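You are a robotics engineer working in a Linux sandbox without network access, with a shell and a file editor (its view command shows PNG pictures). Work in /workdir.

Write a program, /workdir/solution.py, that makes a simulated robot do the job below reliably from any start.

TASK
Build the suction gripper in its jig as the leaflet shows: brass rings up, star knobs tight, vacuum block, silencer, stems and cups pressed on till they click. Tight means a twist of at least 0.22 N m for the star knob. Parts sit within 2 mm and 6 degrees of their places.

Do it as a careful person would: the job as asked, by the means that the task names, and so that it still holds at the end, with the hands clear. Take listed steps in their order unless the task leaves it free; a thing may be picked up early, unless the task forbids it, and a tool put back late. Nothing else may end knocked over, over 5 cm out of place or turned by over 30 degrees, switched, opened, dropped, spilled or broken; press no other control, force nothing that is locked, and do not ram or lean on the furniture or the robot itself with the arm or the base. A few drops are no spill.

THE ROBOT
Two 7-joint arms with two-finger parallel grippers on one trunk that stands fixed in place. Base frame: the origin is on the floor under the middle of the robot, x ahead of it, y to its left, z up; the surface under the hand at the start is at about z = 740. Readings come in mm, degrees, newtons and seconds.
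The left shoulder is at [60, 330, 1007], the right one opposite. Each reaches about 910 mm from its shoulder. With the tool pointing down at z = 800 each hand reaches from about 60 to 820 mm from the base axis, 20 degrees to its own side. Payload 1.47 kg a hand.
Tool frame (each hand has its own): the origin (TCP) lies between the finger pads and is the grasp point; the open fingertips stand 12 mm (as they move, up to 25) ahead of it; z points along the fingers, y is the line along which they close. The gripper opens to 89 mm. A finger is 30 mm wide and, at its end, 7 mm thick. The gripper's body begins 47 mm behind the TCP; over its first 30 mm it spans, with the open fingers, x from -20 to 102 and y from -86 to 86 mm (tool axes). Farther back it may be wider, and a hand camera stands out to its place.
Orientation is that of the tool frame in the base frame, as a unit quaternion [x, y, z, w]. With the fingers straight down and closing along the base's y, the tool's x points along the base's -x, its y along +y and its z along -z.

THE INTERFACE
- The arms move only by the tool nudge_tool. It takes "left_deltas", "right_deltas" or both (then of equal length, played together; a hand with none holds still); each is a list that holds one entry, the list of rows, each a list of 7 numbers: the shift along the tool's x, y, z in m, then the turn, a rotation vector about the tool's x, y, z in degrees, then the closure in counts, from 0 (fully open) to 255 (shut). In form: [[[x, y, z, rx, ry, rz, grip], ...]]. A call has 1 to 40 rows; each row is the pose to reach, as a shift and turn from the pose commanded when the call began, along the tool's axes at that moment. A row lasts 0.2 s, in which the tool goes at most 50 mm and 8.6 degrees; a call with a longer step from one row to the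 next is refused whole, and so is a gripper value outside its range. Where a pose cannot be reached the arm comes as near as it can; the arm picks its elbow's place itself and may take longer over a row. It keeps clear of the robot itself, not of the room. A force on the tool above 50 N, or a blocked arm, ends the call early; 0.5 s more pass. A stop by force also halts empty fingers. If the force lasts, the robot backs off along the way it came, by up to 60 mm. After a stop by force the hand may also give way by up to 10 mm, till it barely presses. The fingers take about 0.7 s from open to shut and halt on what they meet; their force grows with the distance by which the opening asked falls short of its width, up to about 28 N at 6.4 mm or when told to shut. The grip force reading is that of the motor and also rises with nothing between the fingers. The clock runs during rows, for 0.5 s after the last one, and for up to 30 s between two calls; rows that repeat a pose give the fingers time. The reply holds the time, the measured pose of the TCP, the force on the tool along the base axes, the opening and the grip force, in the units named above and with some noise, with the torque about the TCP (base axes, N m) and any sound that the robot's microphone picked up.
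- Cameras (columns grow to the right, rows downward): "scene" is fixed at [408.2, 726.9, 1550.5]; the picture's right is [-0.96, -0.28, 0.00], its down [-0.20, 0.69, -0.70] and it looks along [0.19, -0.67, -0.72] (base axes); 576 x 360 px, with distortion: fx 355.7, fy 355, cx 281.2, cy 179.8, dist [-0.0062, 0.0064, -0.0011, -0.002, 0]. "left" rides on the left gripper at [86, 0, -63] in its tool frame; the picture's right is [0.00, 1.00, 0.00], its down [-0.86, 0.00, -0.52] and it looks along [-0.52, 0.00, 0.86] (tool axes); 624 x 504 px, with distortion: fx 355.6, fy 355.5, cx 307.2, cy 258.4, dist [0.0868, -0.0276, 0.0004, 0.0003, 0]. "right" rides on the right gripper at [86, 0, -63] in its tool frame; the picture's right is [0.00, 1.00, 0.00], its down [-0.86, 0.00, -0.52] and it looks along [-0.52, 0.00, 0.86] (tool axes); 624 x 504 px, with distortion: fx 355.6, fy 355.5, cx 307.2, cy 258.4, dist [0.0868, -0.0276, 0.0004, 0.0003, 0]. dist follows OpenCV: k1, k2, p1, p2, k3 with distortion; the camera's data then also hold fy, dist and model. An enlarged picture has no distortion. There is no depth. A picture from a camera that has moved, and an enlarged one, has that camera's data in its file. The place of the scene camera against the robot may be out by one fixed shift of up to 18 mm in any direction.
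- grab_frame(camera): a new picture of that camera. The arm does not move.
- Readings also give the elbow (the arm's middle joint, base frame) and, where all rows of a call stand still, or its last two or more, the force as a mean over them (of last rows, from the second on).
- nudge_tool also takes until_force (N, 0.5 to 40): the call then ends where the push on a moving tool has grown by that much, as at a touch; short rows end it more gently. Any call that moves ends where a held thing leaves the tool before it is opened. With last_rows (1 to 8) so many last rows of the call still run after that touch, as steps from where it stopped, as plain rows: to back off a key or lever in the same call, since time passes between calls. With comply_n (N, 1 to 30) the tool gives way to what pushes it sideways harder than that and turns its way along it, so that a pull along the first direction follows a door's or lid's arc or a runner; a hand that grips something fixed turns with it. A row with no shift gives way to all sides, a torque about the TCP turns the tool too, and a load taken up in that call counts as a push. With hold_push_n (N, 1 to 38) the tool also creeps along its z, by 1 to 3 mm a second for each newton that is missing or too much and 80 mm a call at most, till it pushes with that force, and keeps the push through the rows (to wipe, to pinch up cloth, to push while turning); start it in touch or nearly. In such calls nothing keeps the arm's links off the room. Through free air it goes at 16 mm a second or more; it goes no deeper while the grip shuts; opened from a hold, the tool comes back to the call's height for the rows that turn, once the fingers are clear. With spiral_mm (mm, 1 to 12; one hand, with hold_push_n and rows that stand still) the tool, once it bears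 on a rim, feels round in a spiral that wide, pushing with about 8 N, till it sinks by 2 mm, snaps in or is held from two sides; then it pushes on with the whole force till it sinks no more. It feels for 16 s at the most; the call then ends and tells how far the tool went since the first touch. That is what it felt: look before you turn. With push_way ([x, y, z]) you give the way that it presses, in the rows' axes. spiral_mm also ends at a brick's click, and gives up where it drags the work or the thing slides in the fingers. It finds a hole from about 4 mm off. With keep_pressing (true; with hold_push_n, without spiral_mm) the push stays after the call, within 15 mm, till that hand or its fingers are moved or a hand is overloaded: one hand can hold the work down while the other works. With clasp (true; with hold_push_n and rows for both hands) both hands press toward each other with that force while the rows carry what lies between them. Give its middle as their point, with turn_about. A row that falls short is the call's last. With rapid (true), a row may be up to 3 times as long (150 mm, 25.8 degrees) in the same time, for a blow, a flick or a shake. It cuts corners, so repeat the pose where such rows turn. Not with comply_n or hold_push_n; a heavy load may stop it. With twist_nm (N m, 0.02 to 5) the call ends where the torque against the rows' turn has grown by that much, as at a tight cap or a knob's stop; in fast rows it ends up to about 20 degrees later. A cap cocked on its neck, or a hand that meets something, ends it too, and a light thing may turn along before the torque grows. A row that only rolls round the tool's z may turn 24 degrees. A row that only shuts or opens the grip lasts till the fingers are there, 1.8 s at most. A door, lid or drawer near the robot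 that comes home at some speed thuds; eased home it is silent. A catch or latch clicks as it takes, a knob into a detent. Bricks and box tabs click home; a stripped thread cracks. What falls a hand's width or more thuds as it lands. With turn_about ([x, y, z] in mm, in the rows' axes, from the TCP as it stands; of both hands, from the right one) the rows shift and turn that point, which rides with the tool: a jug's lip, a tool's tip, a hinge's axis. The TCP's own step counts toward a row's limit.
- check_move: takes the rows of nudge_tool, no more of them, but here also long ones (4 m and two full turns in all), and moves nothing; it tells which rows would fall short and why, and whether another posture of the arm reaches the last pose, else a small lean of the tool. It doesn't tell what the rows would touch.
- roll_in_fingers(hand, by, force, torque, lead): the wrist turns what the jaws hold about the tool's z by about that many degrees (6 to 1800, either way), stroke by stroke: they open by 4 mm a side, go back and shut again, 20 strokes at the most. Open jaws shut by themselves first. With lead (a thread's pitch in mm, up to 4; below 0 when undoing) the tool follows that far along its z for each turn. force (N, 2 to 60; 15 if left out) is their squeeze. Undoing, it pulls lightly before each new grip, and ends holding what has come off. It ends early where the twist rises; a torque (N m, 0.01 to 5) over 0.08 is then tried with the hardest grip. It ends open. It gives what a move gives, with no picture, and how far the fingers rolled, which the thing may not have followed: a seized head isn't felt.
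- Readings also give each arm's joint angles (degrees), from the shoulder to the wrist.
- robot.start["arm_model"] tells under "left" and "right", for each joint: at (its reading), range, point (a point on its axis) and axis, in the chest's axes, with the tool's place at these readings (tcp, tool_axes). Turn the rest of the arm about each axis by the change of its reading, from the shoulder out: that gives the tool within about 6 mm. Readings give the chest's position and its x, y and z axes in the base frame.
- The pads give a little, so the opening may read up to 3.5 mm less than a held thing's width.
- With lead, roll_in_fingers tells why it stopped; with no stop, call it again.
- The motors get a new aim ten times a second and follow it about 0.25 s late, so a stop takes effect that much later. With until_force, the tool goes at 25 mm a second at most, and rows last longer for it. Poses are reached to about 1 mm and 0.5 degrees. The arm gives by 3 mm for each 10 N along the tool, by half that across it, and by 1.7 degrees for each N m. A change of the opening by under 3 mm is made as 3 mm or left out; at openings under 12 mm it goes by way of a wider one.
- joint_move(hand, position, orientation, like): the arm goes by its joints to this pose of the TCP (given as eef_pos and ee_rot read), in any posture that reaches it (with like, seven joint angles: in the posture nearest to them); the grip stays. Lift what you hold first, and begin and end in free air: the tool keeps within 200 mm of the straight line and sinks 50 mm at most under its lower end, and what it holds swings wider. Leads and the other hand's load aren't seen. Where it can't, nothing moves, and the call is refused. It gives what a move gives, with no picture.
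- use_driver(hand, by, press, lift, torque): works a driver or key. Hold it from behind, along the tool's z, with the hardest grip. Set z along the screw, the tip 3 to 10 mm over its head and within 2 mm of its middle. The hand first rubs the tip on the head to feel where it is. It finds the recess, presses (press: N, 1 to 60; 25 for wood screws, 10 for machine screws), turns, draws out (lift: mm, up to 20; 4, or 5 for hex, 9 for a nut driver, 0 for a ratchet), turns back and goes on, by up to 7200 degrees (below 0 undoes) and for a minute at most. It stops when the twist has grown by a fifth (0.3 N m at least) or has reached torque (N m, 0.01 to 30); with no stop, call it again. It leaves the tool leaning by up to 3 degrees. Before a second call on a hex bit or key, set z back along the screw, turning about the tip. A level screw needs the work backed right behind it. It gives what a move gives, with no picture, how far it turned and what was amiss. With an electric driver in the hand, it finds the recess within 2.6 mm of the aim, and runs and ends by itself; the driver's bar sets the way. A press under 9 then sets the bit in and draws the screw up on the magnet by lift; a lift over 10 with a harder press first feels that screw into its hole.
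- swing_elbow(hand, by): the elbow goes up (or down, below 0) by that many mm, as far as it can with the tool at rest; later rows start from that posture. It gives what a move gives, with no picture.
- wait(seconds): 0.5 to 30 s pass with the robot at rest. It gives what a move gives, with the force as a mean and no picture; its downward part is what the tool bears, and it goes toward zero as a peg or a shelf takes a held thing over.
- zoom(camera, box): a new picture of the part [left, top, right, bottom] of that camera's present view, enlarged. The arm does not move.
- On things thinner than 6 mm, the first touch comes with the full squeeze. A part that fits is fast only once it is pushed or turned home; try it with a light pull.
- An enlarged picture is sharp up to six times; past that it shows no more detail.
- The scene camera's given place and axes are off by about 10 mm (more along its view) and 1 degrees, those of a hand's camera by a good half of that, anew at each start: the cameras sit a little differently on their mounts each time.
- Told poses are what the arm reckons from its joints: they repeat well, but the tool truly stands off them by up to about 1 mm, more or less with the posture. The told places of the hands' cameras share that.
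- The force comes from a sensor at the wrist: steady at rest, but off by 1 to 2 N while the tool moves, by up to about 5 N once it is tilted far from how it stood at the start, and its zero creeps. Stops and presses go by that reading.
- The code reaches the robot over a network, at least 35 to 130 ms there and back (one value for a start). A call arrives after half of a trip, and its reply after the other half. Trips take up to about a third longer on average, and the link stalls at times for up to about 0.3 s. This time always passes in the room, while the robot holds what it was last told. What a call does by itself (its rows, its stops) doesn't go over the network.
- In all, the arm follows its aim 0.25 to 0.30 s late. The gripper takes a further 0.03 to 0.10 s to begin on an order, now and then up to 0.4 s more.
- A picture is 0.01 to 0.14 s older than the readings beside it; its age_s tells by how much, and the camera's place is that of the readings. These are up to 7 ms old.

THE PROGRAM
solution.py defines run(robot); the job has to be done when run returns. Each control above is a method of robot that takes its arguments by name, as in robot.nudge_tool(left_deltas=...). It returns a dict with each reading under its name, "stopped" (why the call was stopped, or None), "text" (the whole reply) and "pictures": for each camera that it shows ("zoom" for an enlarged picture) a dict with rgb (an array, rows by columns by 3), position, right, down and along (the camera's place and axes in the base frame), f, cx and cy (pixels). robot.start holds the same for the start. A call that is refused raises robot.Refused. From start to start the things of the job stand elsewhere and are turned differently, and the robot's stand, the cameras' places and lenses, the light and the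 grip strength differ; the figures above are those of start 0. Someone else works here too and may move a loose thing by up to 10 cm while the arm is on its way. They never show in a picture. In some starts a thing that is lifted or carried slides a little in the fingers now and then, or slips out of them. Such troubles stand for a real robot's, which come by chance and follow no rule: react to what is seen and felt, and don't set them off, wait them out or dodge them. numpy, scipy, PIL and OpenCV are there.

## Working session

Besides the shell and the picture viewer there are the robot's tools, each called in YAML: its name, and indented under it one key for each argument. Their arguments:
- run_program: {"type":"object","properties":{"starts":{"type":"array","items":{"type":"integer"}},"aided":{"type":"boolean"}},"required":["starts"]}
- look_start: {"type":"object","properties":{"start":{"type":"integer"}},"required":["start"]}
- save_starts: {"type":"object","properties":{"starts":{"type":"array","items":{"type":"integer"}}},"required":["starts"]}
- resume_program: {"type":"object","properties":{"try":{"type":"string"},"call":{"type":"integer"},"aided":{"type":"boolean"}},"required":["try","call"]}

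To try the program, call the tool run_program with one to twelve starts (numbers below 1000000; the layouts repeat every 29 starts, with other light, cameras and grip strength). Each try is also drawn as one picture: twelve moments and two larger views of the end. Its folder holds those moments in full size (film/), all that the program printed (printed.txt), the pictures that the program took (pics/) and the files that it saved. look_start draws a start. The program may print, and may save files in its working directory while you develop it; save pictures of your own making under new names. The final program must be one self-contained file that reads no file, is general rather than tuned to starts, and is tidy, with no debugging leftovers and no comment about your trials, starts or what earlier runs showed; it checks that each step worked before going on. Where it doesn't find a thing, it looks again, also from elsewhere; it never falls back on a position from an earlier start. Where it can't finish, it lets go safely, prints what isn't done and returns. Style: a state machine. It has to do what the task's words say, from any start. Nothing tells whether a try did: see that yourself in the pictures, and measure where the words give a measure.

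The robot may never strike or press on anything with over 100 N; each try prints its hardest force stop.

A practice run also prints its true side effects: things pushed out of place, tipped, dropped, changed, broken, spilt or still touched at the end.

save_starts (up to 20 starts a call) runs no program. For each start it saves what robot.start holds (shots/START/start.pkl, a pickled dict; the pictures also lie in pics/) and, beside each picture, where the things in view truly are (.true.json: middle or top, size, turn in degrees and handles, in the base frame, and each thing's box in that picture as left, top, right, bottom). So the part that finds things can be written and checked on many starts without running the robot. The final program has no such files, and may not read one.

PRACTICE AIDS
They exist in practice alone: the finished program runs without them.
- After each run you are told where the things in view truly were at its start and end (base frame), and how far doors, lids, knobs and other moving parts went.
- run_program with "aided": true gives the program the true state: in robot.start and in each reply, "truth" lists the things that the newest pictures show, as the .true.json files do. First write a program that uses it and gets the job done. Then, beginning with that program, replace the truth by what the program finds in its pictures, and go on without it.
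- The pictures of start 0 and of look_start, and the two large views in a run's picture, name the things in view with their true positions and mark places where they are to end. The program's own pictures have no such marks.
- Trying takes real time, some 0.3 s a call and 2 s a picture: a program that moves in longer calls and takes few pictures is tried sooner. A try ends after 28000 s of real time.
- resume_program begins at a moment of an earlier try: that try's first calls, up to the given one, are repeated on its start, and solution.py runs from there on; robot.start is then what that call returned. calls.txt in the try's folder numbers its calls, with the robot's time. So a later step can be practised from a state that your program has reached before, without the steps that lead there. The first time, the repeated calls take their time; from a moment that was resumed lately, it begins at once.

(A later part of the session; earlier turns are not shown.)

```bash
cd /workdir && cat src/g_task.py
```

```text
# ------------------------------------------------------------------ the job

HOVER = 22.0
PROBE_RINGS = [[], *(sorted(circle(0, 0, 0, radius, 1.4)[0].tolist()) for radius in (1.4, 2.7))]
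PRESS_LIMIT = 42.0
TIGHT, THREAD_PITCH = 0.3, 1.25
MOST_SETBACKS, MOST_SEARCHES, MOST_STATES = 40, 5, 400


class State(Enum):
    SURVEY = auto()
    CHOOSE = auto()
    SEARCH = auto()
    PICK = auto()
    HAND_OVER = auto()
    SET_DOWN = auto()
    INSERT = auto()
    INSPECT = auto()
    FASTEN = auto()
    REVIEW = auto()
    RECOVER = auto()
    FINISH = auto()


def overhead(x, y):
    """The tool pose that has the camera looking straight down on a point of the bench."""
    return pointing((x, y, TABLE + 410), -UP, -Y) @ inv(MOUNT)


def misfit(pose, place, kind):
    """How far a part is from a place: sideways and upward in mm, and its lean and its turn in degrees."""
    offset = pose[:3, 3] - place[:3, 3]
    spin = abs(wrap(heading(pose[:, 0]) - heading(place[:, 0]), 180)) if kind.keyed else 0.0
    return np.hypot(*offset[:2]), offset[2], angle_between(pose[:3, 2], place[:3, 2]), spin


class Builder:
    """The state machine; each state has a method that does its work and returns the next state."""

    def __init__(self, robot):
        self.robot = robot
        self.hands = [Hand(robot, side) for side in ('right', 'left')]
        self.bench = Bench()
        self.planner = Planner(self.bench, self.hands)
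        self.hand = self.hands[0]
        self.seat = self.carry = self.touch = self.outlook = self.lost_at = self.trouble = None
        self.setbacks = self.vain_searches = 0

    def run(self):
        work = {State.SURVEY: self.survey, State.SEARCH: self.search, State.CHOOSE: self.choose,
                State.PICK: self.pick, State.HAND_OVER: self.hand_over, State.SET_DOWN: self.set_down,
                State.INSERT: self.insert, State.INSPECT: self.inspect, State.FASTEN: self.fasten,
                State.REVIEW: self.review, State.RECOVER: self.recover}
        state = State.SURVEY
        for _ in range(MOST_STATES):
            if state is State.FINISH:
                break
            try:
                state = work[state]()
            except (Setback, self.robot.Refused, ValueError) as trouble:
                self.trouble, self.setbacks = trouble, self.setbacks + 1
                state = State.RECOVER if self.setbacks < MOST_SETBACKS else State.FINISH
        self.finish()

    # -------------------------------------------------------------- getting about

    def travel(self, hand, pose, swivel=0.0):
        """Bring the hand to a pose in free air, with the other one out of its way."""
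        for other in self.hands:
            if other is not hand and not other.parked:
                self.park(other)
        self.hand, hand.parked = hand, False
        self.drive(hand, pose, swivel)

    def park(self, hand):
        self.drive(hand, overhead(380, 560 * np.sign(SHOULDER[hand.side][1])), 0.0)
        hand.parked = True

    def drive(self, hand, pose, swivel):
        goal = solve_arm(hand.side, pose, swivel)[0][0]
        if np.abs(goal - hand.joints).max() < 25 and np.linalg.norm(vector(inv(hand.aim) @ pose)) < 8:
            return
        legs, refusals = self.planner.route(hand, goal), 0
        while legs:
            if hand.jump(pose if len(legs) == 1 else arm_frames(hand.side, legs[0])[0], legs[0]):
                legs.pop(0)
            elif hand.stopped or refusals == 3:
                raise Setback('the arm did not get through')
            else:
                refusals += 1
                legs.insert(0, (hand.joints + legs[0]) / 2)

    def register(self, views, hiders=()):
        """Tie the pictures to the jig; gives the move from the bench's frame to the one that the arm now tells."""
        bench, spread = self.bench, (1.5, 1.5, 1.5, 0.25, 0.25, 0.25)
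        drift = fit([bench.jig, *bench.built], views[:1], spread, 3.0, [*hiders, *bench.loose])
        for view in views:
            view.rebase(inv(drift))
        hiders = [Thing(t.kind, inv(drift) @ t.pose) for t in hiders]
        if bench.built:
            move = fit(bench.built, views, (1.0, 1.0, 0.001, 0.001, 0.001, 0.4), 2.5, [bench.jig, *hiders])
            for part in bench.built:
                part.pose = move @ part.pose
        return drift

    # -------------------------------------------------------------- finding things

    def find_jig(self):
        views = [hand.first_view for hand in self.hands]
        for point in ((550, 0), (550, -200), (450, 200), None):
            found = [jig for view in views
                     for jig in search(JIG, UPRIGHT, [view], [], lambda points: points[:, 0] > 200, tries=2)]
            jig = max(found, key=lambda t: t.quality, default=None)
            if jig and jig.quality > 0.3:
                return jig
            if point:
                self.travel(self.hand, overhead(*point))
                views = [self.hand.look()]
        raise Setback('the jig is not to be seen')

    def survey(self):
        """Calibrate both cameras on the jig, and map the bench from above."""
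        bench, wide, overheads = self.bench, [], []
        bench.jig, places = self.find_jig(), []
        middle = bench.jig.pose[:3, 3]
        for hand in self.hands:
            outward, side = unit((middle - SHOULDER[hand.side]) * [1, 1, 0]), np.sign(SHOULDER[hand.side][1])
            way, views = unit(0.27 * outward - UP), []
            for roll in (-135, -45, 45, 135):
                self.travel(hand, pointing(middle - 245 * way, way, outward) @ turn(z=roll))
                views.append(hand.look())
            for y in middle[1] + side * np.array([10, 225, 435]):
                self.travel(hand, overhead(middle[0] + 10, y))
                views.append(hand.look())
                overheads += [views[-1], *(hand.zoom(views[-1], (middle[0] + x, y, TABLE), 320) for x in (-100, 130))]
            hand.camera.correction = np.eye(4)
            places.append(calibrate(hand.camera, views[:5], bench.jig))
            if places[-1].quality < 0.6:
                raise Setback('the camera could not be calibrated on the jig')
            wide += views
        bench.jig.pose = places[0].pose @ small(vector(inv(places[0].pose) @ places[1].pose) / 2)
        bench.map_out(wide)
        bench.find(overheads)
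        return State.SEARCH

    def search(self):
        """Look for the missing parts: around the place where one was lost, and then all over the bench."""
        bench = self.bench
        start = bench.jig.centre if self.lost_at is None else self.lost_at
        low, high = bench.mat + [(100, 20), (40, -20)]
        points = grid(np.linspace(low[0], high[0], 3), np.linspace(low[1], high[1], 5), [TABLE])
        points = [start * [1, 1, 0] + TABLE * UP] * 2 + sorted(points, key=lambda p: np.linalg.norm(p - start))
        used = []
        for i, point in enumerate(points):
            if not any(map(bench.missing, PARTS)):
                break
            stop, hand = self.planner.viewpoint(point, 360, used if i < 2 or self.vain_searches else ())
            if stop:
                self.travel(hand, stop.pose, stop.swivel)
                views = hand.study(point, 300)
                used = [-views[0].pose[:3, 2]]
                bench.confirm(views[1:], point, 200)
                for kind in filter(bench.missing, PARTS):
                    self.follow_up(hand, views, kind)
        self.lost_at = None
        return State.CHOOSE

    def follow_up(self, hand, views, kind):
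        """Enlarge the places where the pictures may show a missing part, and take in those that do."""
        bench, checked = self.bench, []
        for suspect in bench.suspects(kind, views, 4):
            point, radius = suspect.centre, kind.shape.radius
            if len(checked) < 4 and bench.missing(kind) and all(np.linalg.norm(point - p) > radius for p in checked):
                checked.append(point)
                close = hand.zoom(views[0], point, 2 * radius + 30)
                options = [locate(suspect, [close], bench.things()), *bench.suspects(kind, [close], 1)]
                best = askew(max(options, key=lambda t: t.quality), close, bench.things())
                if best.quality > CERTAIN and bench.is_new(best):
                    bench.loose.append(best)

    def choose(self):
        """Take up the next step of the leaflet."""
        bench = self.bench
        self.seat = seat = next((seat for seat in bench.seats if not seat.done), None)
        if seat is None:
            return State.REVIEW
        if seat.part:
            return State.INSPECT
        if self.vain_searches > MOST_SEARCHES:
            return State.FINISH
        if not any(part.kind is seat.kind for part in bench.loose):
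            self.vain_searches += 1
            return State.SEARCH
        self.carry = (seat.kind is ARM and self.planner.clearing()) or self.planner.next_carry(seat)
        if self.carry:
            return State.PICK
        self.lost_at = next(part.centre for part in bench.loose if part.kind is seat.kind)
        bench.loose = [part for part in bench.loose if part.kind is not seat.kind]
        self.vain_searches += 1
        return State.SEARCH

    # -------------------------------------------------------------- carrying

    def pick(self):
        """Look at the part from close by, take it and lift it."""
        bench, hand, part, take = self.bench, self.carry.hand, self.carry.part, self.carry.take
        self.touch, self.lost_at = take.pose, part.centre
        self.travel(hand, take.before, take.swivel)
        hand.move_fingers(take.opening)
        bench.confirm(hand.study(part.centre, 2 * part.shape.radius + 40), part.centre, 90)
        if part not in bench.loose:
            return State.SEARCH
        move = part.pose @ inv(take.target)
        pose = move @ take.pose
        if np.linalg.norm(vector(inv(take.pose) @ pose)) > 8 or not self.planner.still_free(take, pose, part):
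            return State.CHOOSE
        bench.loose.remove(part)
        self.grasp(hand, take, pose, part)
        self.lost_at = None
        hand.step(*(take.after - take.pose)[:3, 3], speed=80)
        return State.INSERT if self.carry.seat else State.HAND_OVER if self.carry.sequel else State.SET_DOWN

    @staticmethod
    def grasp(hand, take, pose, part):
        """Go in along the fingers to the pose, and close them on the part."""
        hand.glide(pose @ shift(z=-55), 100)
        hand.glide(pose, 25, until_force=7)
        if np.linalg.norm(hand.pose[:3, 3] - pose[:3, 3]) > 4.5:
            raise Setback('the fingers met something on their way to the part')
        hand.move_fingers(part.kind.grip_opening)
        if not take.width - 3.5 < hand.opening < take.span + 2.5:
            raise Setback('the fingers did not close on the part as they should')
        slack = vector(inv(hand.pose) @ pose)
        hand.held = Held(part.kind, shift(slack[0], 0, slack[2]) @ inv(pose) @ part.pose, part.kind.grip_opening + 1.2)

    def hand_over(self):
        """Hold the part up, and let the other hand take it."""
        giver, offer, taker, catch = self.hand, self.carry.leave, self.carry.sequel.hand, self.carry.sequel.take
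        self.touch, kind = offer.pose, giver.held.kind
        self.travel(giver, offer.pose, offer.swivel)
        taker.parked = False
        self.drive(taker, catch.before, catch.swivel)
        taker.move_fingers(catch.opening)
        self.regard_held(giver, giver.study(apply(offer.target, kind.shape.centre), 2 * kind.shape.radius))
        part = Thing(kind, giver.pose @ giver.held.offset)
        try:
            self.grasp(taker, catch, part.pose @ inv(catch.target) @ catch.pose, part)
        except Setback:
            taker.move_fingers(catch.opening)
            taker.glide(catch.before)
            raise
        self.hand, self.carry, giver.held = taker, self.carry.sequel, None
        giver.move_fingers(offer.opening)
        giver.glide(offer.after, 100)
        return State.INSERT

    def regard_held(self, hand, views):
        """Measure how the part now sits between the fingers."""
        held, tool = hand.held, views[0].tool
        squash = np.diag([1, min(1, hand.opening / CUP.pinches[0].width) if held.kind is CUP else 1, 1, 1])
        part = Thing(held.kind, tool @ squash @ held.offset)
        seen = in_fingers(part, views)
        if seen.quality < 0.35:
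            raise Setback('the part does not sit in the fingers as it should')
        held.offset = inv(tool) @ seen.pose @ inv(part.pose) @ tool @ held.offset

    def tool_for(self, hand, place):
        """The tool pose nearest to the present one that has the held part at a place, or an equal one."""
        now = hand.aim @ hand.held.offset
        spin = vector(inv(place) @ now)[5]
        return place @ turn(z=180 * round(spin / 180) if hand.held.kind.keyed else spin) @ inv(hand.held.offset)

    def let_go(self, hand, opening):
        hand.held = None
        hand.move_fingers(opening)
        hand.step(z=LIFT, speed=100)

    def set_down(self):
        """Lay the held part on a free spot; one that is given up for lost is then searched for afresh."""
        hand, leave = self.hand, self.carry.leave
        self.touch, kind = leave.pose, hand.held.kind
        self.travel(hand, leave.before, leave.swivel)
        hand.glide(raised(leave.pose, 15), 100)
        hand.glide(raised(leave.pose, -9), 15, until_force=3)
        self.let_go(hand, leave.opening)
        if self.lost_at is not None:
            return State.SEARCH
        self.planner.laid.append(landed(kind, leave.target))
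        self.bench.loose.append(self.planner.laid[-1])
        return State.CHOOSE

    def line_up(self, hand, seat):
        """The tool pose that brings the held part into its seat, from a look at both."""
        bench, kind = self.bench, seat.kind
        part = Thing(kind, hand.pose @ hand.held.offset)
        mouth = bench.place_of(seat)[:3, 3] + kind.entry * UP
        views = hand.study((mouth + part.centre) / 2, 2 * min(kind.shape.radius, 60) + 45)
        self.regard_held(hand, views)
        drift = self.register(views, [Thing(kind, hand.pose @ hand.held.offset)])
        if not bench.verify(views[0], (BEAM, ARM), [Thing(kind, views[0].tool @ hand.held.offset)]):
            raise Setback('a part has left its seat')
        if seat.parent:
            parent, lean = seat.parent.part, 1.5 if seat.parent.kind is STEM else 0.001
            hiders = [Thing(kind, views[0].tool @ hand.held.offset), *bench.things(parent)]
            parent.pose = fit([parent], views, (0.7, 0.7, 0.001, lean, lean, 0.3), 1.5, hiders) @ parent.pose
        return self.tool_for(hand, drift @ raised(bench.place_of(seat), kind.proud))

    def insert(self):
        """Lower the held part into its seat, by eye and then by feel, and let it go."""
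        hand, seat, leave = self.hand, self.seat, self.carry.leave
        self.touch, goal, depth = leave.pose, leave.pose, seat.kind.entry - seat.kind.proud
        self.travel(hand, leave.before, leave.swivel)
        hand.clicked = False
        for ring in PROBE_RINGS:
            for _ in range(3):
                hand.glide(raised(goal, depth + HOVER), 80)
                goal, before = self.line_up(hand, seat), goal
                if np.linalg.norm(vector(inv(before) @ goal)) < 4:
                    break
            if any(self.sinks_in(hand, shift(*probe) @ goal, depth) for probe in [(0, 0, 0), *ring]):
                self.expect_in_seat(fastened=hand.clicked)
                self.let_go(hand, leave.opening)
                return State.INSPECT
        raise Setback('the part does not go into its seat')

    def expect_in_seat(self, fastened):
        """Note that the part should now stand in its seat; the inspection tells whether it does."""
        seat = self.seat
        seat.part = Thing(seat.kind, raised(self.bench.place_of(seat), seat.kind.proud))
        seat.fastened = fastened or not seat.kind.proud

    @staticmethod
    def sinks_in(hand, goal, depth):
        """Lower the held part from `depth` over the goal till it touches; one that stays out is lifted again."""
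        hand.glide(raised(goal, depth + 3), 60)
        unloaded = hand.force
        hand.glide(raised(goal, -1.5), 12, until_force=4)
        if 1.7 < (hand.pose - goal)[2, 3] < depth - 3:
            hand.bear_down(unloaded, 8, (hand.pose - goal)[2, 3])
        if (hand.pose - goal)[2, 3] < min(depth / 2 + 0.2, 4):
            return True
        hand.glide(raised(goal, depth + 3), 30)
        return False

    # -------------------------------------------------------------- fastening and checking

    def inspect(self):
        """See from above whether the part stands in its seat."""
        bench, seat = self.bench, self.seat
        part, kind = seat.part, seat.kind
        stop, hand = self.planner.from_above(apply(part.pose, kind.top * UP), kind.work_opening, part)
        if stop is None:
            raise Setback('there is no room over the part')
        self.travel(hand, stop.before, stop.swivel)
        hand.move_fingers(kind.work_opening)
        views = hand.study(part.centre, 2 * kind.shape.radius + 30)
        seat.part = None
        drift = self.register(views, [part])
        place, others = bench.place_of(seat), bench.things()
        seen = seated(part, views, others)
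        seen = brass_up(seen, views[-1], others) if kind is ARM else seen
        if seen.quality < (CERTAIN if kind is STEM else LIKELY):
            self.lost_at = part.centre
            return State.SEARCH
        aside, above, lean, spin = misfit(seen.pose, place, kind)
        if aside > 2.5 or above > kind.proud + 4 or lean > 8 or spin > 5:
            bench.loose.append(seen)
            return State.CHOOSE
        seat.part = seen
        self.outlook = stop.before
        self.touch = shift(*apply(drift @ seen.pose, kind.top * UP) - apply(part.pose, kind.top * UP)) @ stop.pose
        seat.done = seat.fastened and above < 2
        return State.CHOOSE if seat.done else State.FASTEN

    def fasten(self):
        """Screw a knob tight, or press a part on till it clicks."""
        hand, seat = self.hand, self.seat
        seat.tries += 1
        if seat.tries > 4:
            return State.FINISH
        seat.fastened = self.screw(hand, self.touch) if seat.kind is KNOB else self.press(hand, self.touch)
        if seat.fastened:
            seat.part.pose[2, 3] = self.bench.place_of(seat)[2, 3]
        hand.glide(raised(self.touch, 25), 100)
        hand.glide(self.outlook, 100)
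        return State.INSPECT

    def screw(self, hand, pose):
        hand.glide(raised(pose, 20), 100)
        if not hand.glide(pose, 25, until_force=7):
            raise Setback('the fingers met something on their way to the knob')
        for _ in range(6):
            hand.read(self.robot.roll_in_fingers(hand=hand.side, by=720, force=30, torque=TIGHT, lead=THREAD_PITCH))
            hand.aim_fingers(hand.opening)
            if 'rose to the torque' in hand.text:
                return True
            height = max(hand.pose[2, 3], pose[2, 3] - KNOB.proud - 1)
            hand.glide(pointing((*pose[:2, 3], height), -UP, hand.pose[:3, 0]))
        return False

    def press(self, hand, pose):
        hand.glide(raised(pose, 5), 80)
        unloaded = hand.force
        hand.glide(raised(pose, -5), 10, until_force=3)
        hand.bear_down(unloaded, PRESS_LIMIT, 14, self.bench.brace_for(self.seat))
        hand.step(z=8, speed=30)
        return hand.clicked

    def review(self):
        """Look the finished gripper over; a part that no longer shows in its seat is taken up again."""
        bench = self.bench
        stop, hand = self.planner.viewpoint(bench.jig.centre + 50 * UP, 330)
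        self.travel(hand, stop.pose, stop.swivel)
        views = hand.study(bench.jig.centre + 50 * UP, 240)
        self.register(views)
        return State.FINISH if bench.verify(views[1], PARTS) else State.CHOOSE

    # -------------------------------------------------------------- when something goes wrong

    def recover(self):
        """Get the hand free and empty, and go on from what the cameras then show."""
        hand, bench = self.hand, self.bench
        if self.touch is not None and not isinstance(self.trouble, Dropped):
            self.planner.failed.append(self.touch)
        self.touch = None
        if isinstance(self.trouble, Dropped) and hand.held:
            part, hand.held = Thing(hand.held.kind, hand.pose @ hand.held.offset), None
            self.lost_at = part.centre
            if self.carry.seat and misfit(part.pose, bench.place_of(self.seat), part.kind)[0] < 12:
                self.expect_in_seat(fastened=False)
        if not hand.held:
            hand.move_fingers(min(hand.opening + 12, FULL_OPENING))
        if hand.pose[2, 3] < TABLE + 180:
            hand.step(z=40, speed=60)
        if not hand.held:
            return State.SURVEY if bench.mat is None else State.SEARCH
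        self.carry = self.planner.unloading(hand)
        if self.carry is None:
            return State.FINISH
        self.lost_at = apply(self.carry.leave.target, hand.held.kind.shape.centre)
        return State.SET_DOWN

    def finish(self):
        """Let go safely, draw back and tell what is left undone."""
        for hand in self.hands:
            try:
                if hand.held:
                    hand.glide(shift(z=TABLE + 25 - hand.pose[2, 3]) @ hand.aim, 25, until_force=4)
                    self.let_go(hand, FULL_OPENING)
                self.park(hand)
            except (Setback, self.robot.Refused) as trouble:
                print(f'The {hand.side} hand could not draw back: {trouble}')
        undone = [seat.kind.name for seat in self.bench.seats if not seat.done]
        print('Not done: ' + ', '.join(undone) if undone else 'The suction gripper is built.')


def run(robot):
    Builder(robot).run()
```

```bash
cd /workdir && cat src/f_plan.py
```

```text
# ------------------------------------------------------------------ planning

STANDOFF, LIFT = 70.0, 55.0
ROOMY, LINK_RADIUS, SHOULDER_RADIUS = 7.0, 58.0, 122.0
SWIVELS = np.array([0, 20, -15, 40])
TILTS = (0, -10, 10, -20, 20, -32, 32, -45, 45)
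STEEP_TILTS = (-58, 58)
LEANS = ((0, 0), (0, 4), (0, 8), (2, 8), (4, 8))
RISES = ((0, 0, 0), (0, 0, 60), (60, 0, 0), (70, 0, 70), (150, 0, 150), (0, 200, 0), (70, 200, 70), (280, 0, 280),
         (150, 200, 150), (70, 350, 70), (280, 300, 280))
TRUNK = Thing(Kind('trunk', Shape([(-150, 125, -400, 400, 0, 330, 0)], grain=25.0)), shift(z=TABLE))


class Grip(Enum):
    """How a part is taken: with room to spare, steeply or with the fingers brushing things, or just anyhow."""
    EASY = auto()
    CRAMPED = auto()
    ANYHOW = auto()


@dataclass(eq=False)
class Stop:
    """A tool pose at which the fingers go between `opening` and `width`, on a part `span` wide at `target`.

    The tool comes from `before` and goes on to `after`, with the elbow at `swivel` and at least `least` of room.
    """
    cost: float
    pose: np.ndarray
    before: np.ndarray
    after: np.ndarray
    width: float = 0.0
    span: float = 0.0
    target: np.ndarray = None
    opening: float = 0.0
    swivel: float = 0.0
    least: float = 0.0


@dataclass(eq=False)
class Carry:
    """A part's way from where it lies to its seat, or else to a better spot or to the other hand's carry."""
    hand: Hand
    part: Thing
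    take: Stop
    leave: Stop
    seat: Seat = None
    sequel: object = None

    @property
    def cost(self):
        return self.take.cost + self.leave.cost


def hand_at(pose, opening):
    return Thing(Kind('hand', gripper_shape(round(opening))), pose)


def gaps(shape, pose, things, limit):
    """The gap between a shape at a pose and each thing that is near it, up to the limit."""
    points, back = apply(pose, shape.skin), inv(pose)
    low, high = points.min(0) - limit, points.max(0) + limit
    for thing in things:
        if np.linalg.norm(np.clip(thing.centre, low, high) - thing.centre) < thing.shape.radius:
            theirs, ours = apply(thing.pose, thing.shape.skin), apply(inv(thing.pose), points)
            theirs = apply(back, theirs[within(theirs, low, high)])
            ours = ours[within(ours, thing.shape.bounds[0] - limit, thing.shape.bounds[1] + limit)]
            yield min(shape.distance(theirs).min(initial=limit), thing.shape.distance(ours).min(initial=limit))


def crowding(shape, pose, things, least):
    """What it costs that things are close to a shape at a pose; infinite if one is closer than `least`."""
    cost = 0.0
    for gap in gaps(shape, pose, things, ROOMY):
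        if gap < least:
            return np.inf
        cost += (ROOMY - gap) ** 2 / 20
    return cost


def passes(shape, poses, things, least):
    """Whether a shape keeps `least` from the things at all the poses."""
    return all(crowding(shape, pose, things, least) < np.inf for pose in poses)


def headroom(shape, pose):
    return apply(pose, shape.skin)[:, 2].min() - TABLE


def landed(kind, pose):
    """A part as it lies once it is let go at a pose."""
    return Thing(kind, raised(pose, -headroom(kind.shape, pose)))


def link_gap(side, joints, things):
    """The least gap between the forearm and the bench, the things on it or the other arm's shoulder."""
    _, elbow, wrist = arm_frames(side, joints)
    points = np.vstack([elbow, spaced(elbow, wrist, 50), wrist])
    near = [t for t in things if np.linalg.norm(points - t.centre, axis=1).min() < t.shape.radius + 90]
    distances = [t.distance(points).min() for t in near if t is not TRUNK]
    shoulder = np.hypot(*(wrist - SHOULDER[side] * [1, -1, 1])[:2]) - SHOULDER_RADIUS
    return min([points[:, 2].min() - TABLE, shoulder, *distances]) - LINK_RADIUS


def reach(side, paths):
    """For each path of tool poses: the best swivel of the elbow, and what the strain costs (infinite: out of reach)."""
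    costs = []
    for swivel in SWIVELS:
        joints, room = solve_arm(side, paths, swivel)
        room = room.reshape(paths.shape[:2]).min(1)
        smooth = np.abs(np.diff(joints.reshape(*paths.shape[:2], 7), axis=1)).max((1, 2), initial=0) < 50
        costs.append(np.where((room > 3) & smooth, np.maximum(20 - room, 0) / 10 + abs(swivel) / 100, np.inf))
    return SWIVELS[np.argmin(costs, axis=0)], np.min(costs, axis=0)


def any_diameter(part):
    """Pinches across a part in every level direction; it may turn as the fingers close."""
    skin, back = apply(part.pose, part.shape.skin), inv(part.pose)
    for axis in (apply(turn(z=angle), X) for angle in range(0, 180, 15)):
        along = (skin - part.centre) @ axis
        centre = part.centre + axis * (along.min() + along.max()) / 2
        yield Pinch(apply(back, centre), back[:3, :3] @ axis, np.ptp(along), 9, 2, np.ptp(along) / 25)


def grasps(part, grip):
    """All the ways to set the fingers on a part."""
    axes_of, standing = part.pose[:3, :3], abs(part.pose[2, 2]) > 0.9
    tilts, shortfalls = (TILTS, (0,)) if grip is Grip.EASY else (TILTS + STEEP_TILTS, (0, 4, 9))
    for pinch in any_diameter(part) if grip is Grip.ANYHOW else part.kind.pinches:
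        centre = apply(part.pose, pinch.centre)
        if pinch.axis is not None:
            axes = [axes_of @ pinch.axis]
        elif standing:
            axes = [axes_of @ apply(turn(z=a), Y) for a in range(0, 180, 15)]
        else:
            axes = [unit(np.cross(UP, axes_of[:, 2]))]
        width = 14 if grip is Grip.ANYHOW else pinch.width
        width = part.kind.grip_opening + 4 if part.kind.grip_opening else width
        for axis, sign, tilt in itertools.product([a for a in axes if abs(a[2]) < 0.75], SIDES, tilts):
            pose = pointing(centre, axis * axis[2] - UP, np.cross(UP, sign * axis)) @ turn(y=tilt)
            floor = max(centre[2] - pinch.depth - 6 * (not standing), TABLE + 1.5 + abs(axis[2]) * (width / 2 + 7))
            for offset, short in itertools.product((0, -6, 6, -12, 12), shortfalls):
                inset = (centre[2] + offset * pose[2, 0] - 15 * abs(pose[2, 0]) - floor) / -pose[2, 2] - short
                if inset + pinch.face > 3:
                    tool = pose @ shift(offset, 0, inset - fingertip(width))
                    cost = pinch.cost + abs(tilt) / 20 + abs(offset) / 15 + max(0, 6 - inset - pinch.face) / 3
                    cost += short / 10 + 2 * axis[2] ** 2
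                    yield Stop(cost, tool, tool @ shift(z=-STANDOFF), raised(tool, LIFT), width, pinch.width, part.pose)


def lifted(side, joints, height):
    """The posture near the given one that holds the tool higher."""
    if not height:
        return joints
    goal = raised(arm_frames(side, joints)[0], height)
    low, high = JOINT_LOW + [3, 3, 3, 41, 3, 3, 3], JOINT_HIGH - 3

    def errors(angles):
        return np.r_[vector(inv(goal) @ arm_frames(side, angles)[0]) * [1, 1, 1, 2, 2, 2], 0.3 * (angles - joints)]

    return least_squares(errors, np.clip(joints, low + 0.1, high - 0.1), bounds=(low, high), xtol=1e-3).x


def best_of(options):
    """The cheapest (stop, hand); a parked hand counts as dearer."""
    return min(options, key=lambda option: option[0].cost + 0.6 * option[1].parked if option[0] else np.inf)


class Planner:
    """Chooses grasps, places and ways that the arms can reach without meeting anything."""

    def __init__(self, bench, hands):
        self.bench, self.hands = bench, hands
        self.failed, self.laid = [], []

    def workable(self, hand, stops, things, check):
        """The stops that are in reach and pass the check, the cheapest first; check(stop) is the cost of its room."""
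        if not stops:
            return
        swivels, strains = reach(hand.side, np.array([(s.before, s.pose, s.after) for s in stops]))
        poses = np.array([stop.pose for stop in stops])
        for pose in self.failed:
            strains += 2.0 * (np.abs((poses - pose)[:, :3] * [60, 60, 60, 1]).max((1, 2)) < 20)
        queue = sorted((stops[i].cost + strains[i], i, None) for i in np.flatnonzero(strains < np.inf))
        while queue:
            cost, i, checked = heapq.heappop(queue)
            if checked:
                yield replace(checked, cost=cost)
                continue
            stop = replace(stops[i], swivel=swivels[i])
            cost += check(stop)
            if cost < np.inf and link_gap(hand.side, solve_arm(hand.side, stop.pose, stop.swivel)[0][0], things) > 0:
                heapq.heappush(queue, (cost, i, stop))

    @staticmethod
    def finger_room(stop, part, things, least):
        """The cost of the room for the open and the shut fingers; sets how far they open."""
        shut = gripper_shape(round(stop.width))
        cost = crowding(shut, stop.pose, things, least) / 2 if headroom(shut, stop.pose) > 0.8 else np.inf
        if cost == np.inf:
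            return cost
        options = []
        for spare, extra in ((12, 0.0), (6, 0.8)):
            fingers = gripper_shape(round(stop.span + spare))
            if passes(fingers, [stop.pose], [part], 0.3):
                options.append((crowding(fingers, stop.pose, things, least) / 2 + extra, stop.span + spare))
                if options[-1][0] < 0.8:
                    break
        extra, stop.opening = min(options, default=(np.inf, 0))
        return cost + extra

    def takes(self, hand, part, things, grip=Grip.EASY):
        """The workable ways for this hand to take the part, and to lift it or else draw it out."""
        def check(stop):
            cost = self.finger_room(stop, part, things, least)
            fingers, offset = gripper_shape(round(stop.opening)), inv(stop.pose) @ part.pose
            way = [stop.pose @ shift(z=-distance) for distance in (30, STANDOFF)]
            if cost == np.inf or not passes(fingers, way, things, least):
                return np.inf
            for after in (stop.after, stop.before, *(shift(*way) @ stop.pose for way in sideways)):
                way = np.array([shift(*(after - stop.pose)[:3, 3] * k) @ stop.pose for k in (0.3, 0.6, 1)])
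                if passes(fingers, way, things, least - 1) and passes(part.shape, way @ offset, things, -1.5):
                    stop.after, stop.least = after, least
                    return cost
            return np.inf

        least, sideways = (1.0, []) if grip is Grip.EASY else (-1.5, circle(0, 0, 15, 55, 30)[0])
        return self.workable(hand, list(grasps(part, grip)), things, check)

    def still_free(self, take, pose, part):
        """Whether the fingers have room at a grasp that has been moved to the pose."""
        fingers, things = gripper_shape(round(take.opening)), self.bench.things(part)
        return min(gaps(fingers, pose, things, 1.0), default=1.0) >= take.least - 0.7

    def leaves(self, hand, kind, take, targets, things, seated):
        """The workable ways to leave a part, held as in `take`, at one of the (cost, pose) targets."""
        def check(stop):
            part = Thing(kind, stop.target)
            cost = self.finger_room(stop, part, things, 0.3)
            fingers = gripper_shape(round(stop.opening))
            if cost == np.inf or not passes(fingers, [raised(stop.pose, h) for h in (15, 40)], things, 0.3):
                return np.inf
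            return cost + (0 if seated else crowding(kind.shape, stop.target, things, 5.0))

        hold = inv(take.target) @ take.pose
        spins = [turn(z=a) for a in range(0, 360, 180 if kind.keyed else 15)]
        stops = []
        for (cost, target), spin in itertools.product(targets, spins):
            pose = target @ spin @ hold
            if abs(pose[2, 1]) < 0.2 and pose[2, 2] < (0.25 if seated else -0.45):
                above = raised(pose, LIFT + kind.entry * seated)
                stops.append(Stop(cost, pose, above, above, take.width, take.span, target @ spin))
        return self.workable(hand, stops, things, check)

    def direct(self, part, seat, things, bound=np.inf, grip=Grip.EASY):
        """The cheapest carry that brings the part straight to its seat, if one costs less than the bound."""
        best, target = None, raised(self.bench.place_of(seat), part.kind.proud)
        for hand in self.by_distance(part.centre):
            for count, take in enumerate(self.takes(hand, part, things, grip)):
                if take.cost >= bound or (best and count > 12):
                    break
                leave = next(self.leaves(hand, part.kind, take, [(0.0, target)], things, True), None)
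                if leave and take.cost + leave.cost < bound:
                    best = Carry(hand, part, take, leave, seat)
                    bound = best.cost - 0.2
        return best

    def free_spots(self, part, things, near):
        """Ways to lay the part on the mat, away from other things and close to a point, as (cost, pose)."""
        bench, kind = self.bench, part.kind
        points = grid(*(np.arange(low, high, 30) for low, high in zip(bench.mat[0] + 60, bench.mat[1] - 30)), [TABLE])
        room = np.min([t.distance(points + height * UP) for t in things + bench.future for height in (5, 55)], axis=0)
        lack = np.maximum(min(kind.shape.radius, 60) + 45 - room, 0)
        costs = lack / 10 + np.linalg.norm((points - near)[:, :2], axis=1) / 120
        targets = []
        for _ in range(10):
            i = costs.argmin()
            for (rank, rest), drop in itertools.product(enumerate(kind.rests), (0, 6, 12)):
                yaws = range(0, 360, 30) if kind.keyed or abs(rest[2, 2]) < 0.9 else [0]
                pose = resting(rest, kind.shape, TABLE + drop)
                targets += [(costs[i] + rank + drop / 2, shift(*points[i, :2]) @ turn(z=yaw) @ pose) for yaw in yaws]
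            costs[np.linalg.norm(points - points[i], axis=1) < 80] = np.inf
        return targets

    def transfer(self, part, things, seat=None, grip=Grip.EASY, further=False):
        """A carry that lays the part on a free spot.

        Given a seat, the part must get there from that spot: directly, or with `further` by one more transfer.
        """
        onward = self.transfer if further else self.direct
        targets = self.free_spots(part, things, self.bench.place_of(seat)[:3, 3] if seat else part.centre)
        targets = [(cost, pose) for cost, pose in targets if pose[2, 2] > -0.9 or further or seat is None]
        misses = 0
        for hand in self.by_distance(part.centre):
            for take in self.takes(hand, part, things, grip):
                while leave := next(self.leaves(hand, part.kind, take, targets, things, False), None):
                    moved = landed(part.kind, leave.target)
                    if seat is None or onward(part=moved, things=things, seat=seat):
                        return Carry(hand, part, take, leave)
                    misses += 1
                    if misses == 6:
                        return None
                    targets = [(cost, pose) for cost, pose in targets if abs(pose[2, 2] - moved.pose[2, 2]) > 0.1
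                               or np.hypot(*(apply(pose, part.shape.centre) - moved.centre)[:2]) > 10]
        return None

    def handing_over(self, part, seat, grip):
        """A carry that holds an overturned long part up, so that the other hand can take it the right way round."""
        if not part.kind.long or part.pose[2, 2] > 0.9:
            return None
        things, place = self.obstacles(part), self.bench.place_of(seat)
        catches = [replace(grasp, opening=grasp.span + 12) for grasp in grasps(Thing(part.kind, place), Grip.EASY)]
        for giver, taker in itertools.permutations(self.by_distance(part.centre)):
            pairs = itertools.product(itertools.islice(self.takes(giver, part, things, grip), 80), catches)
            for take, grasp in sorted(pairs, key=lambda pair: pair[0].cost + pair[1].cost)[:4000]:
                first, second = inv(part.pose) @ take.pose, inv(place) @ grasp.pose
                if abs(first[0, 3] - second[0, 3]) > 50:
                    leave = next(self.leaves(taker, part.kind, grasp, [(0.0, place)], things, True), None)
                    meeting = leave and self.meeting(giver, take, taker, grasp, things)
                    if meeting:
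                        return Carry(giver, part, take, meeting[0], sequel=Carry(taker, part, meeting[1], leave, seat))
        return None

    def meeting(self, giver, first, taker, second, things):
        """Two hands' grasps on one part, moved to where both hands reach them over the bench."""
        def moved(stop, target):
            pose = target @ inv(stop.target) @ stop.pose
            back = pose @ shift(z=-STANDOFF)
            return replace(stop, cost=target[2, 3] / 100, pose=pose, before=back, after=back, target=target)

        def check(stop):
            return crowding(gripper_shape(round(stop.opening)), stop.pose, things, ROOMY)

        one, other = moved(first, UPRIGHT), moved(second, UPRIGHT)
        if not passes(gripper_shape(round(one.opening)), [one.pose], [hand_at(other.pose, other.opening)], ROOMY):
            return None
        points = grid([self.bench.mat[0, 0] + 120], (-80, 0, 80), (TABLE + 200, TABLE + 280))
        turns = [turn(*angles) for angles in Rotation.create_group('O').as_rotvec(degrees=True)]
        targets = [shift(*point) @ turn(z=yaw) @ way for point in points for yaw in (0, 45) for way in turns]
        offers = self.workable(giver, [moved(first, target) for target in targets], things, check)
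        pairs = [(offer, catch) for offer in offers
                 for catch in self.workable(taker, [moved(second, offer.target)], things, check)]
        return min(pairs, key=lambda pair: pair[0].cost + pair[1].cost, default=None)

    def unloading(self, hand):
        """A carry that lays down the part that the hand holds."""
        part, things = Thing(hand.held.kind, hand.pose @ hand.held.offset), self.obstacles()
        take = Stop(0.0, hand.pose, hand.pose, hand.pose, hand.opening, hand.opening + 4, part.pose)
        leaves = self.leaves(hand, part.kind, take, self.free_spots(part, things, part.centre), things, False)
        return next((Carry(hand, part, take, leave) for leave in leaves), None)

    def obstacles(self, *without):
        return self.bench.things(*without) + [TRUNK]

    def by_distance(self, point):
        return sorted(self.hands, key=lambda hand: np.linalg.norm(SHOULDER[hand.side] - point))

    def next_carry(self, seat):
        """The carry that brings the seat's filling on; a part that lies on the jig or the work goes first."""
        bench, place = self.bench, self.bench.place_of(seat)[:3, 3]
        parts = sorted((p for p in bench.loose if p.kind is seat.kind), key=lambda p: np.linalg.norm(p.centre - place))
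        strays = [p for p in parts if headroom(p.shape, p.pose) > 4 or not passes(p.shape, [p.pose], [bench.jig], -0.5)]
        carries = itertools.chain(self.carries(strays, seat), self.carries([p for p in parts if p not in strays], seat))
        return next(filter(None, carries), None)

    def carries(self, parts, seat):
        """What can be done for a seat, the best first: a direct carry, a detour, or moving a neighbour away."""
        for grip in (Grip.EASY, Grip.CRAMPED):
            best = None
            for part in parts:
                best = self.direct(part, seat, self.obstacles(part), best.cost - 0.5 if best else np.inf, grip) or best
            yield best
            yield from (self.handing_over(part, seat, grip) for part in parts)
            for further, part in itertools.product((False, True), parts):
                yield self.transfer(part, self.obstacles(part), seat, grip, further)
            for part, other in itertools.product(parts, self.bench.loose):
                if other not in (part, *self.laid) and next(gaps(part.shape, part.pose, [other], 45), 45) < 45:
                    yield self.transfer(other, self.obstacles(other), None, grip)
        for grip, part in itertools.product((Grip.CRAMPED, Grip.ANYHOW), parts):
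            if part not in self.laid:
                yield self.transfer(part, self.obstacles(part), None, grip)

    def clearing(self):
        """A carry for a part that could no longer be taken once the gripper is built over it."""
        bench, future = self.bench, self.bench.future
        for part in bench.loose:
            things = self.obstacles(part)
            column = apply(part.pose, part.shape.skin) * [1, 1, 0] + (TABLE + 56) * UP
            if part.kind is not ARM and any(t.distance(column).min() < 45 for t in future):
                hand = self.by_distance(part.centre)[0]
                if next(self.takes(hand, part, things + future), Stop(np.inf, *[None] * 3)).cost > 2.5:
                    carry = self.transfer(part, things)
                    if carry:
                        return carry
        return None

    def from_above(self, point, width, part):
        """The best hand and pose for bringing the fingertips, `width` apart, straight down on a point of a part."""
        things, fingers = self.obstacles(part), gripper_shape(round(width))
        options = []
        for hand in self.hands:
            outward, stops = unit((point - SHOULDER[hand.side]) * [1, 1, 0]), []
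            for leans, roll in itertools.product(LEANS, range(0, 360, 15)):
                back = turn(z=roll) @ shift(z=-fingertip(width))
                pose, high = (pointing(point, np.radians(lean) * outward - UP, outward) @ back for lean in leans)
                stops.append(Stop(leans[0] + leans[1] / 6, pose, raised(high, 42), raised(pose, 8)))
            stop = next(self.workable(hand, stops, things, lambda s: crowding(fingers, s.pose, things, 1.0)), None)
            options.append((stop, hand))
        return best_of(options)

    def viewpoint(self, point, distance, used=()):
        """The best hand and pose for a picture of a point, from a direction unlike the used ones."""
        things, fingers, stops = self.obstacles(), gripper_shape(89), []
        for slant, azimuth in [(0, 0), *itertools.product((18, 36), range(0, 360, 45))]:
            way = apply(turn(z=azimuth) @ turn(y=slant), UP)
            cost = slant / 30 + sum(3 * max(0, 1 - angle_between(way, other) / 30) for other in used)
            cost += 3 * any(t.hides(point[None], point + distance * way)[0] for t in things)
            for roll in range(0, 360, 45):
                pose = pointing(point + distance * way, -way, apply(turn(z=roll), X)) @ inv(MOUNT)
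                stops.append(Stop(cost, pose, pose, pose))

        def check(stop):
            return 0.0 if min(gaps(fingers, stop.pose, things, 40), default=40) > 30 else np.inf

        return best_of([(next(self.workable(hand, stops, things, check), None), hand) for hand in self.hands])

    def route(self, hand, goal):
        """The postures through which the arm gets to the goal posture without meeting anything."""
        things = self.bench.things()
        other = next(h for h in self.hands if h is not hand)
        others = [hand_at(other.pose, other.opening)]
        if other.held:
            others.append(Thing(other.held.kind, other.pose @ other.held.offset))
        bodies = [(gripper_shape(round(hand.opening)), UPRIGHT)]
        if hand.held:
            bodies.append((hand.held.kind.shape, hand.held.offset))

        def room(joints):
            tool = arm_frames(hand.side, joints)[0]
            placed = [(shape, tool @ offset) for shape, offset in bodies]
            nearest = [min((gap for body in placed for gap in gaps(*body, group, 20)), default=20)
                       for group in (things, others)]
            lowest = min(headroom(*body) for body in placed)
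            return np.minimum([link_gap(hand.side, joints, things) + 15, lowest - 10, *nearest], 20)

        def clear(a, b):
            steps = spaced(0, 1, 3 / max(np.abs(b - a).max(), 1))
            return all((room(a + (b - a) * k) > margins).all() for k in steps)

        margins = np.minimum(room(hand.joints), room(goal)) - 4
        for first, middle, last in RISES:
            start, end = lifted(hand.side, hand.joints, first), lifted(hand.side, goal, last)
            between = lifted(hand.side, (start + end) / 2, middle)
            vias = [via for via, rise in ((start, first), (between, middle), (end, last)) if rise]
            if all(clear(a, b) for a, b in zip([hand.joints, *vias], [*vias, goal])):
                return [*vias, goal]
        raise Setback('no free way for the arm')
```

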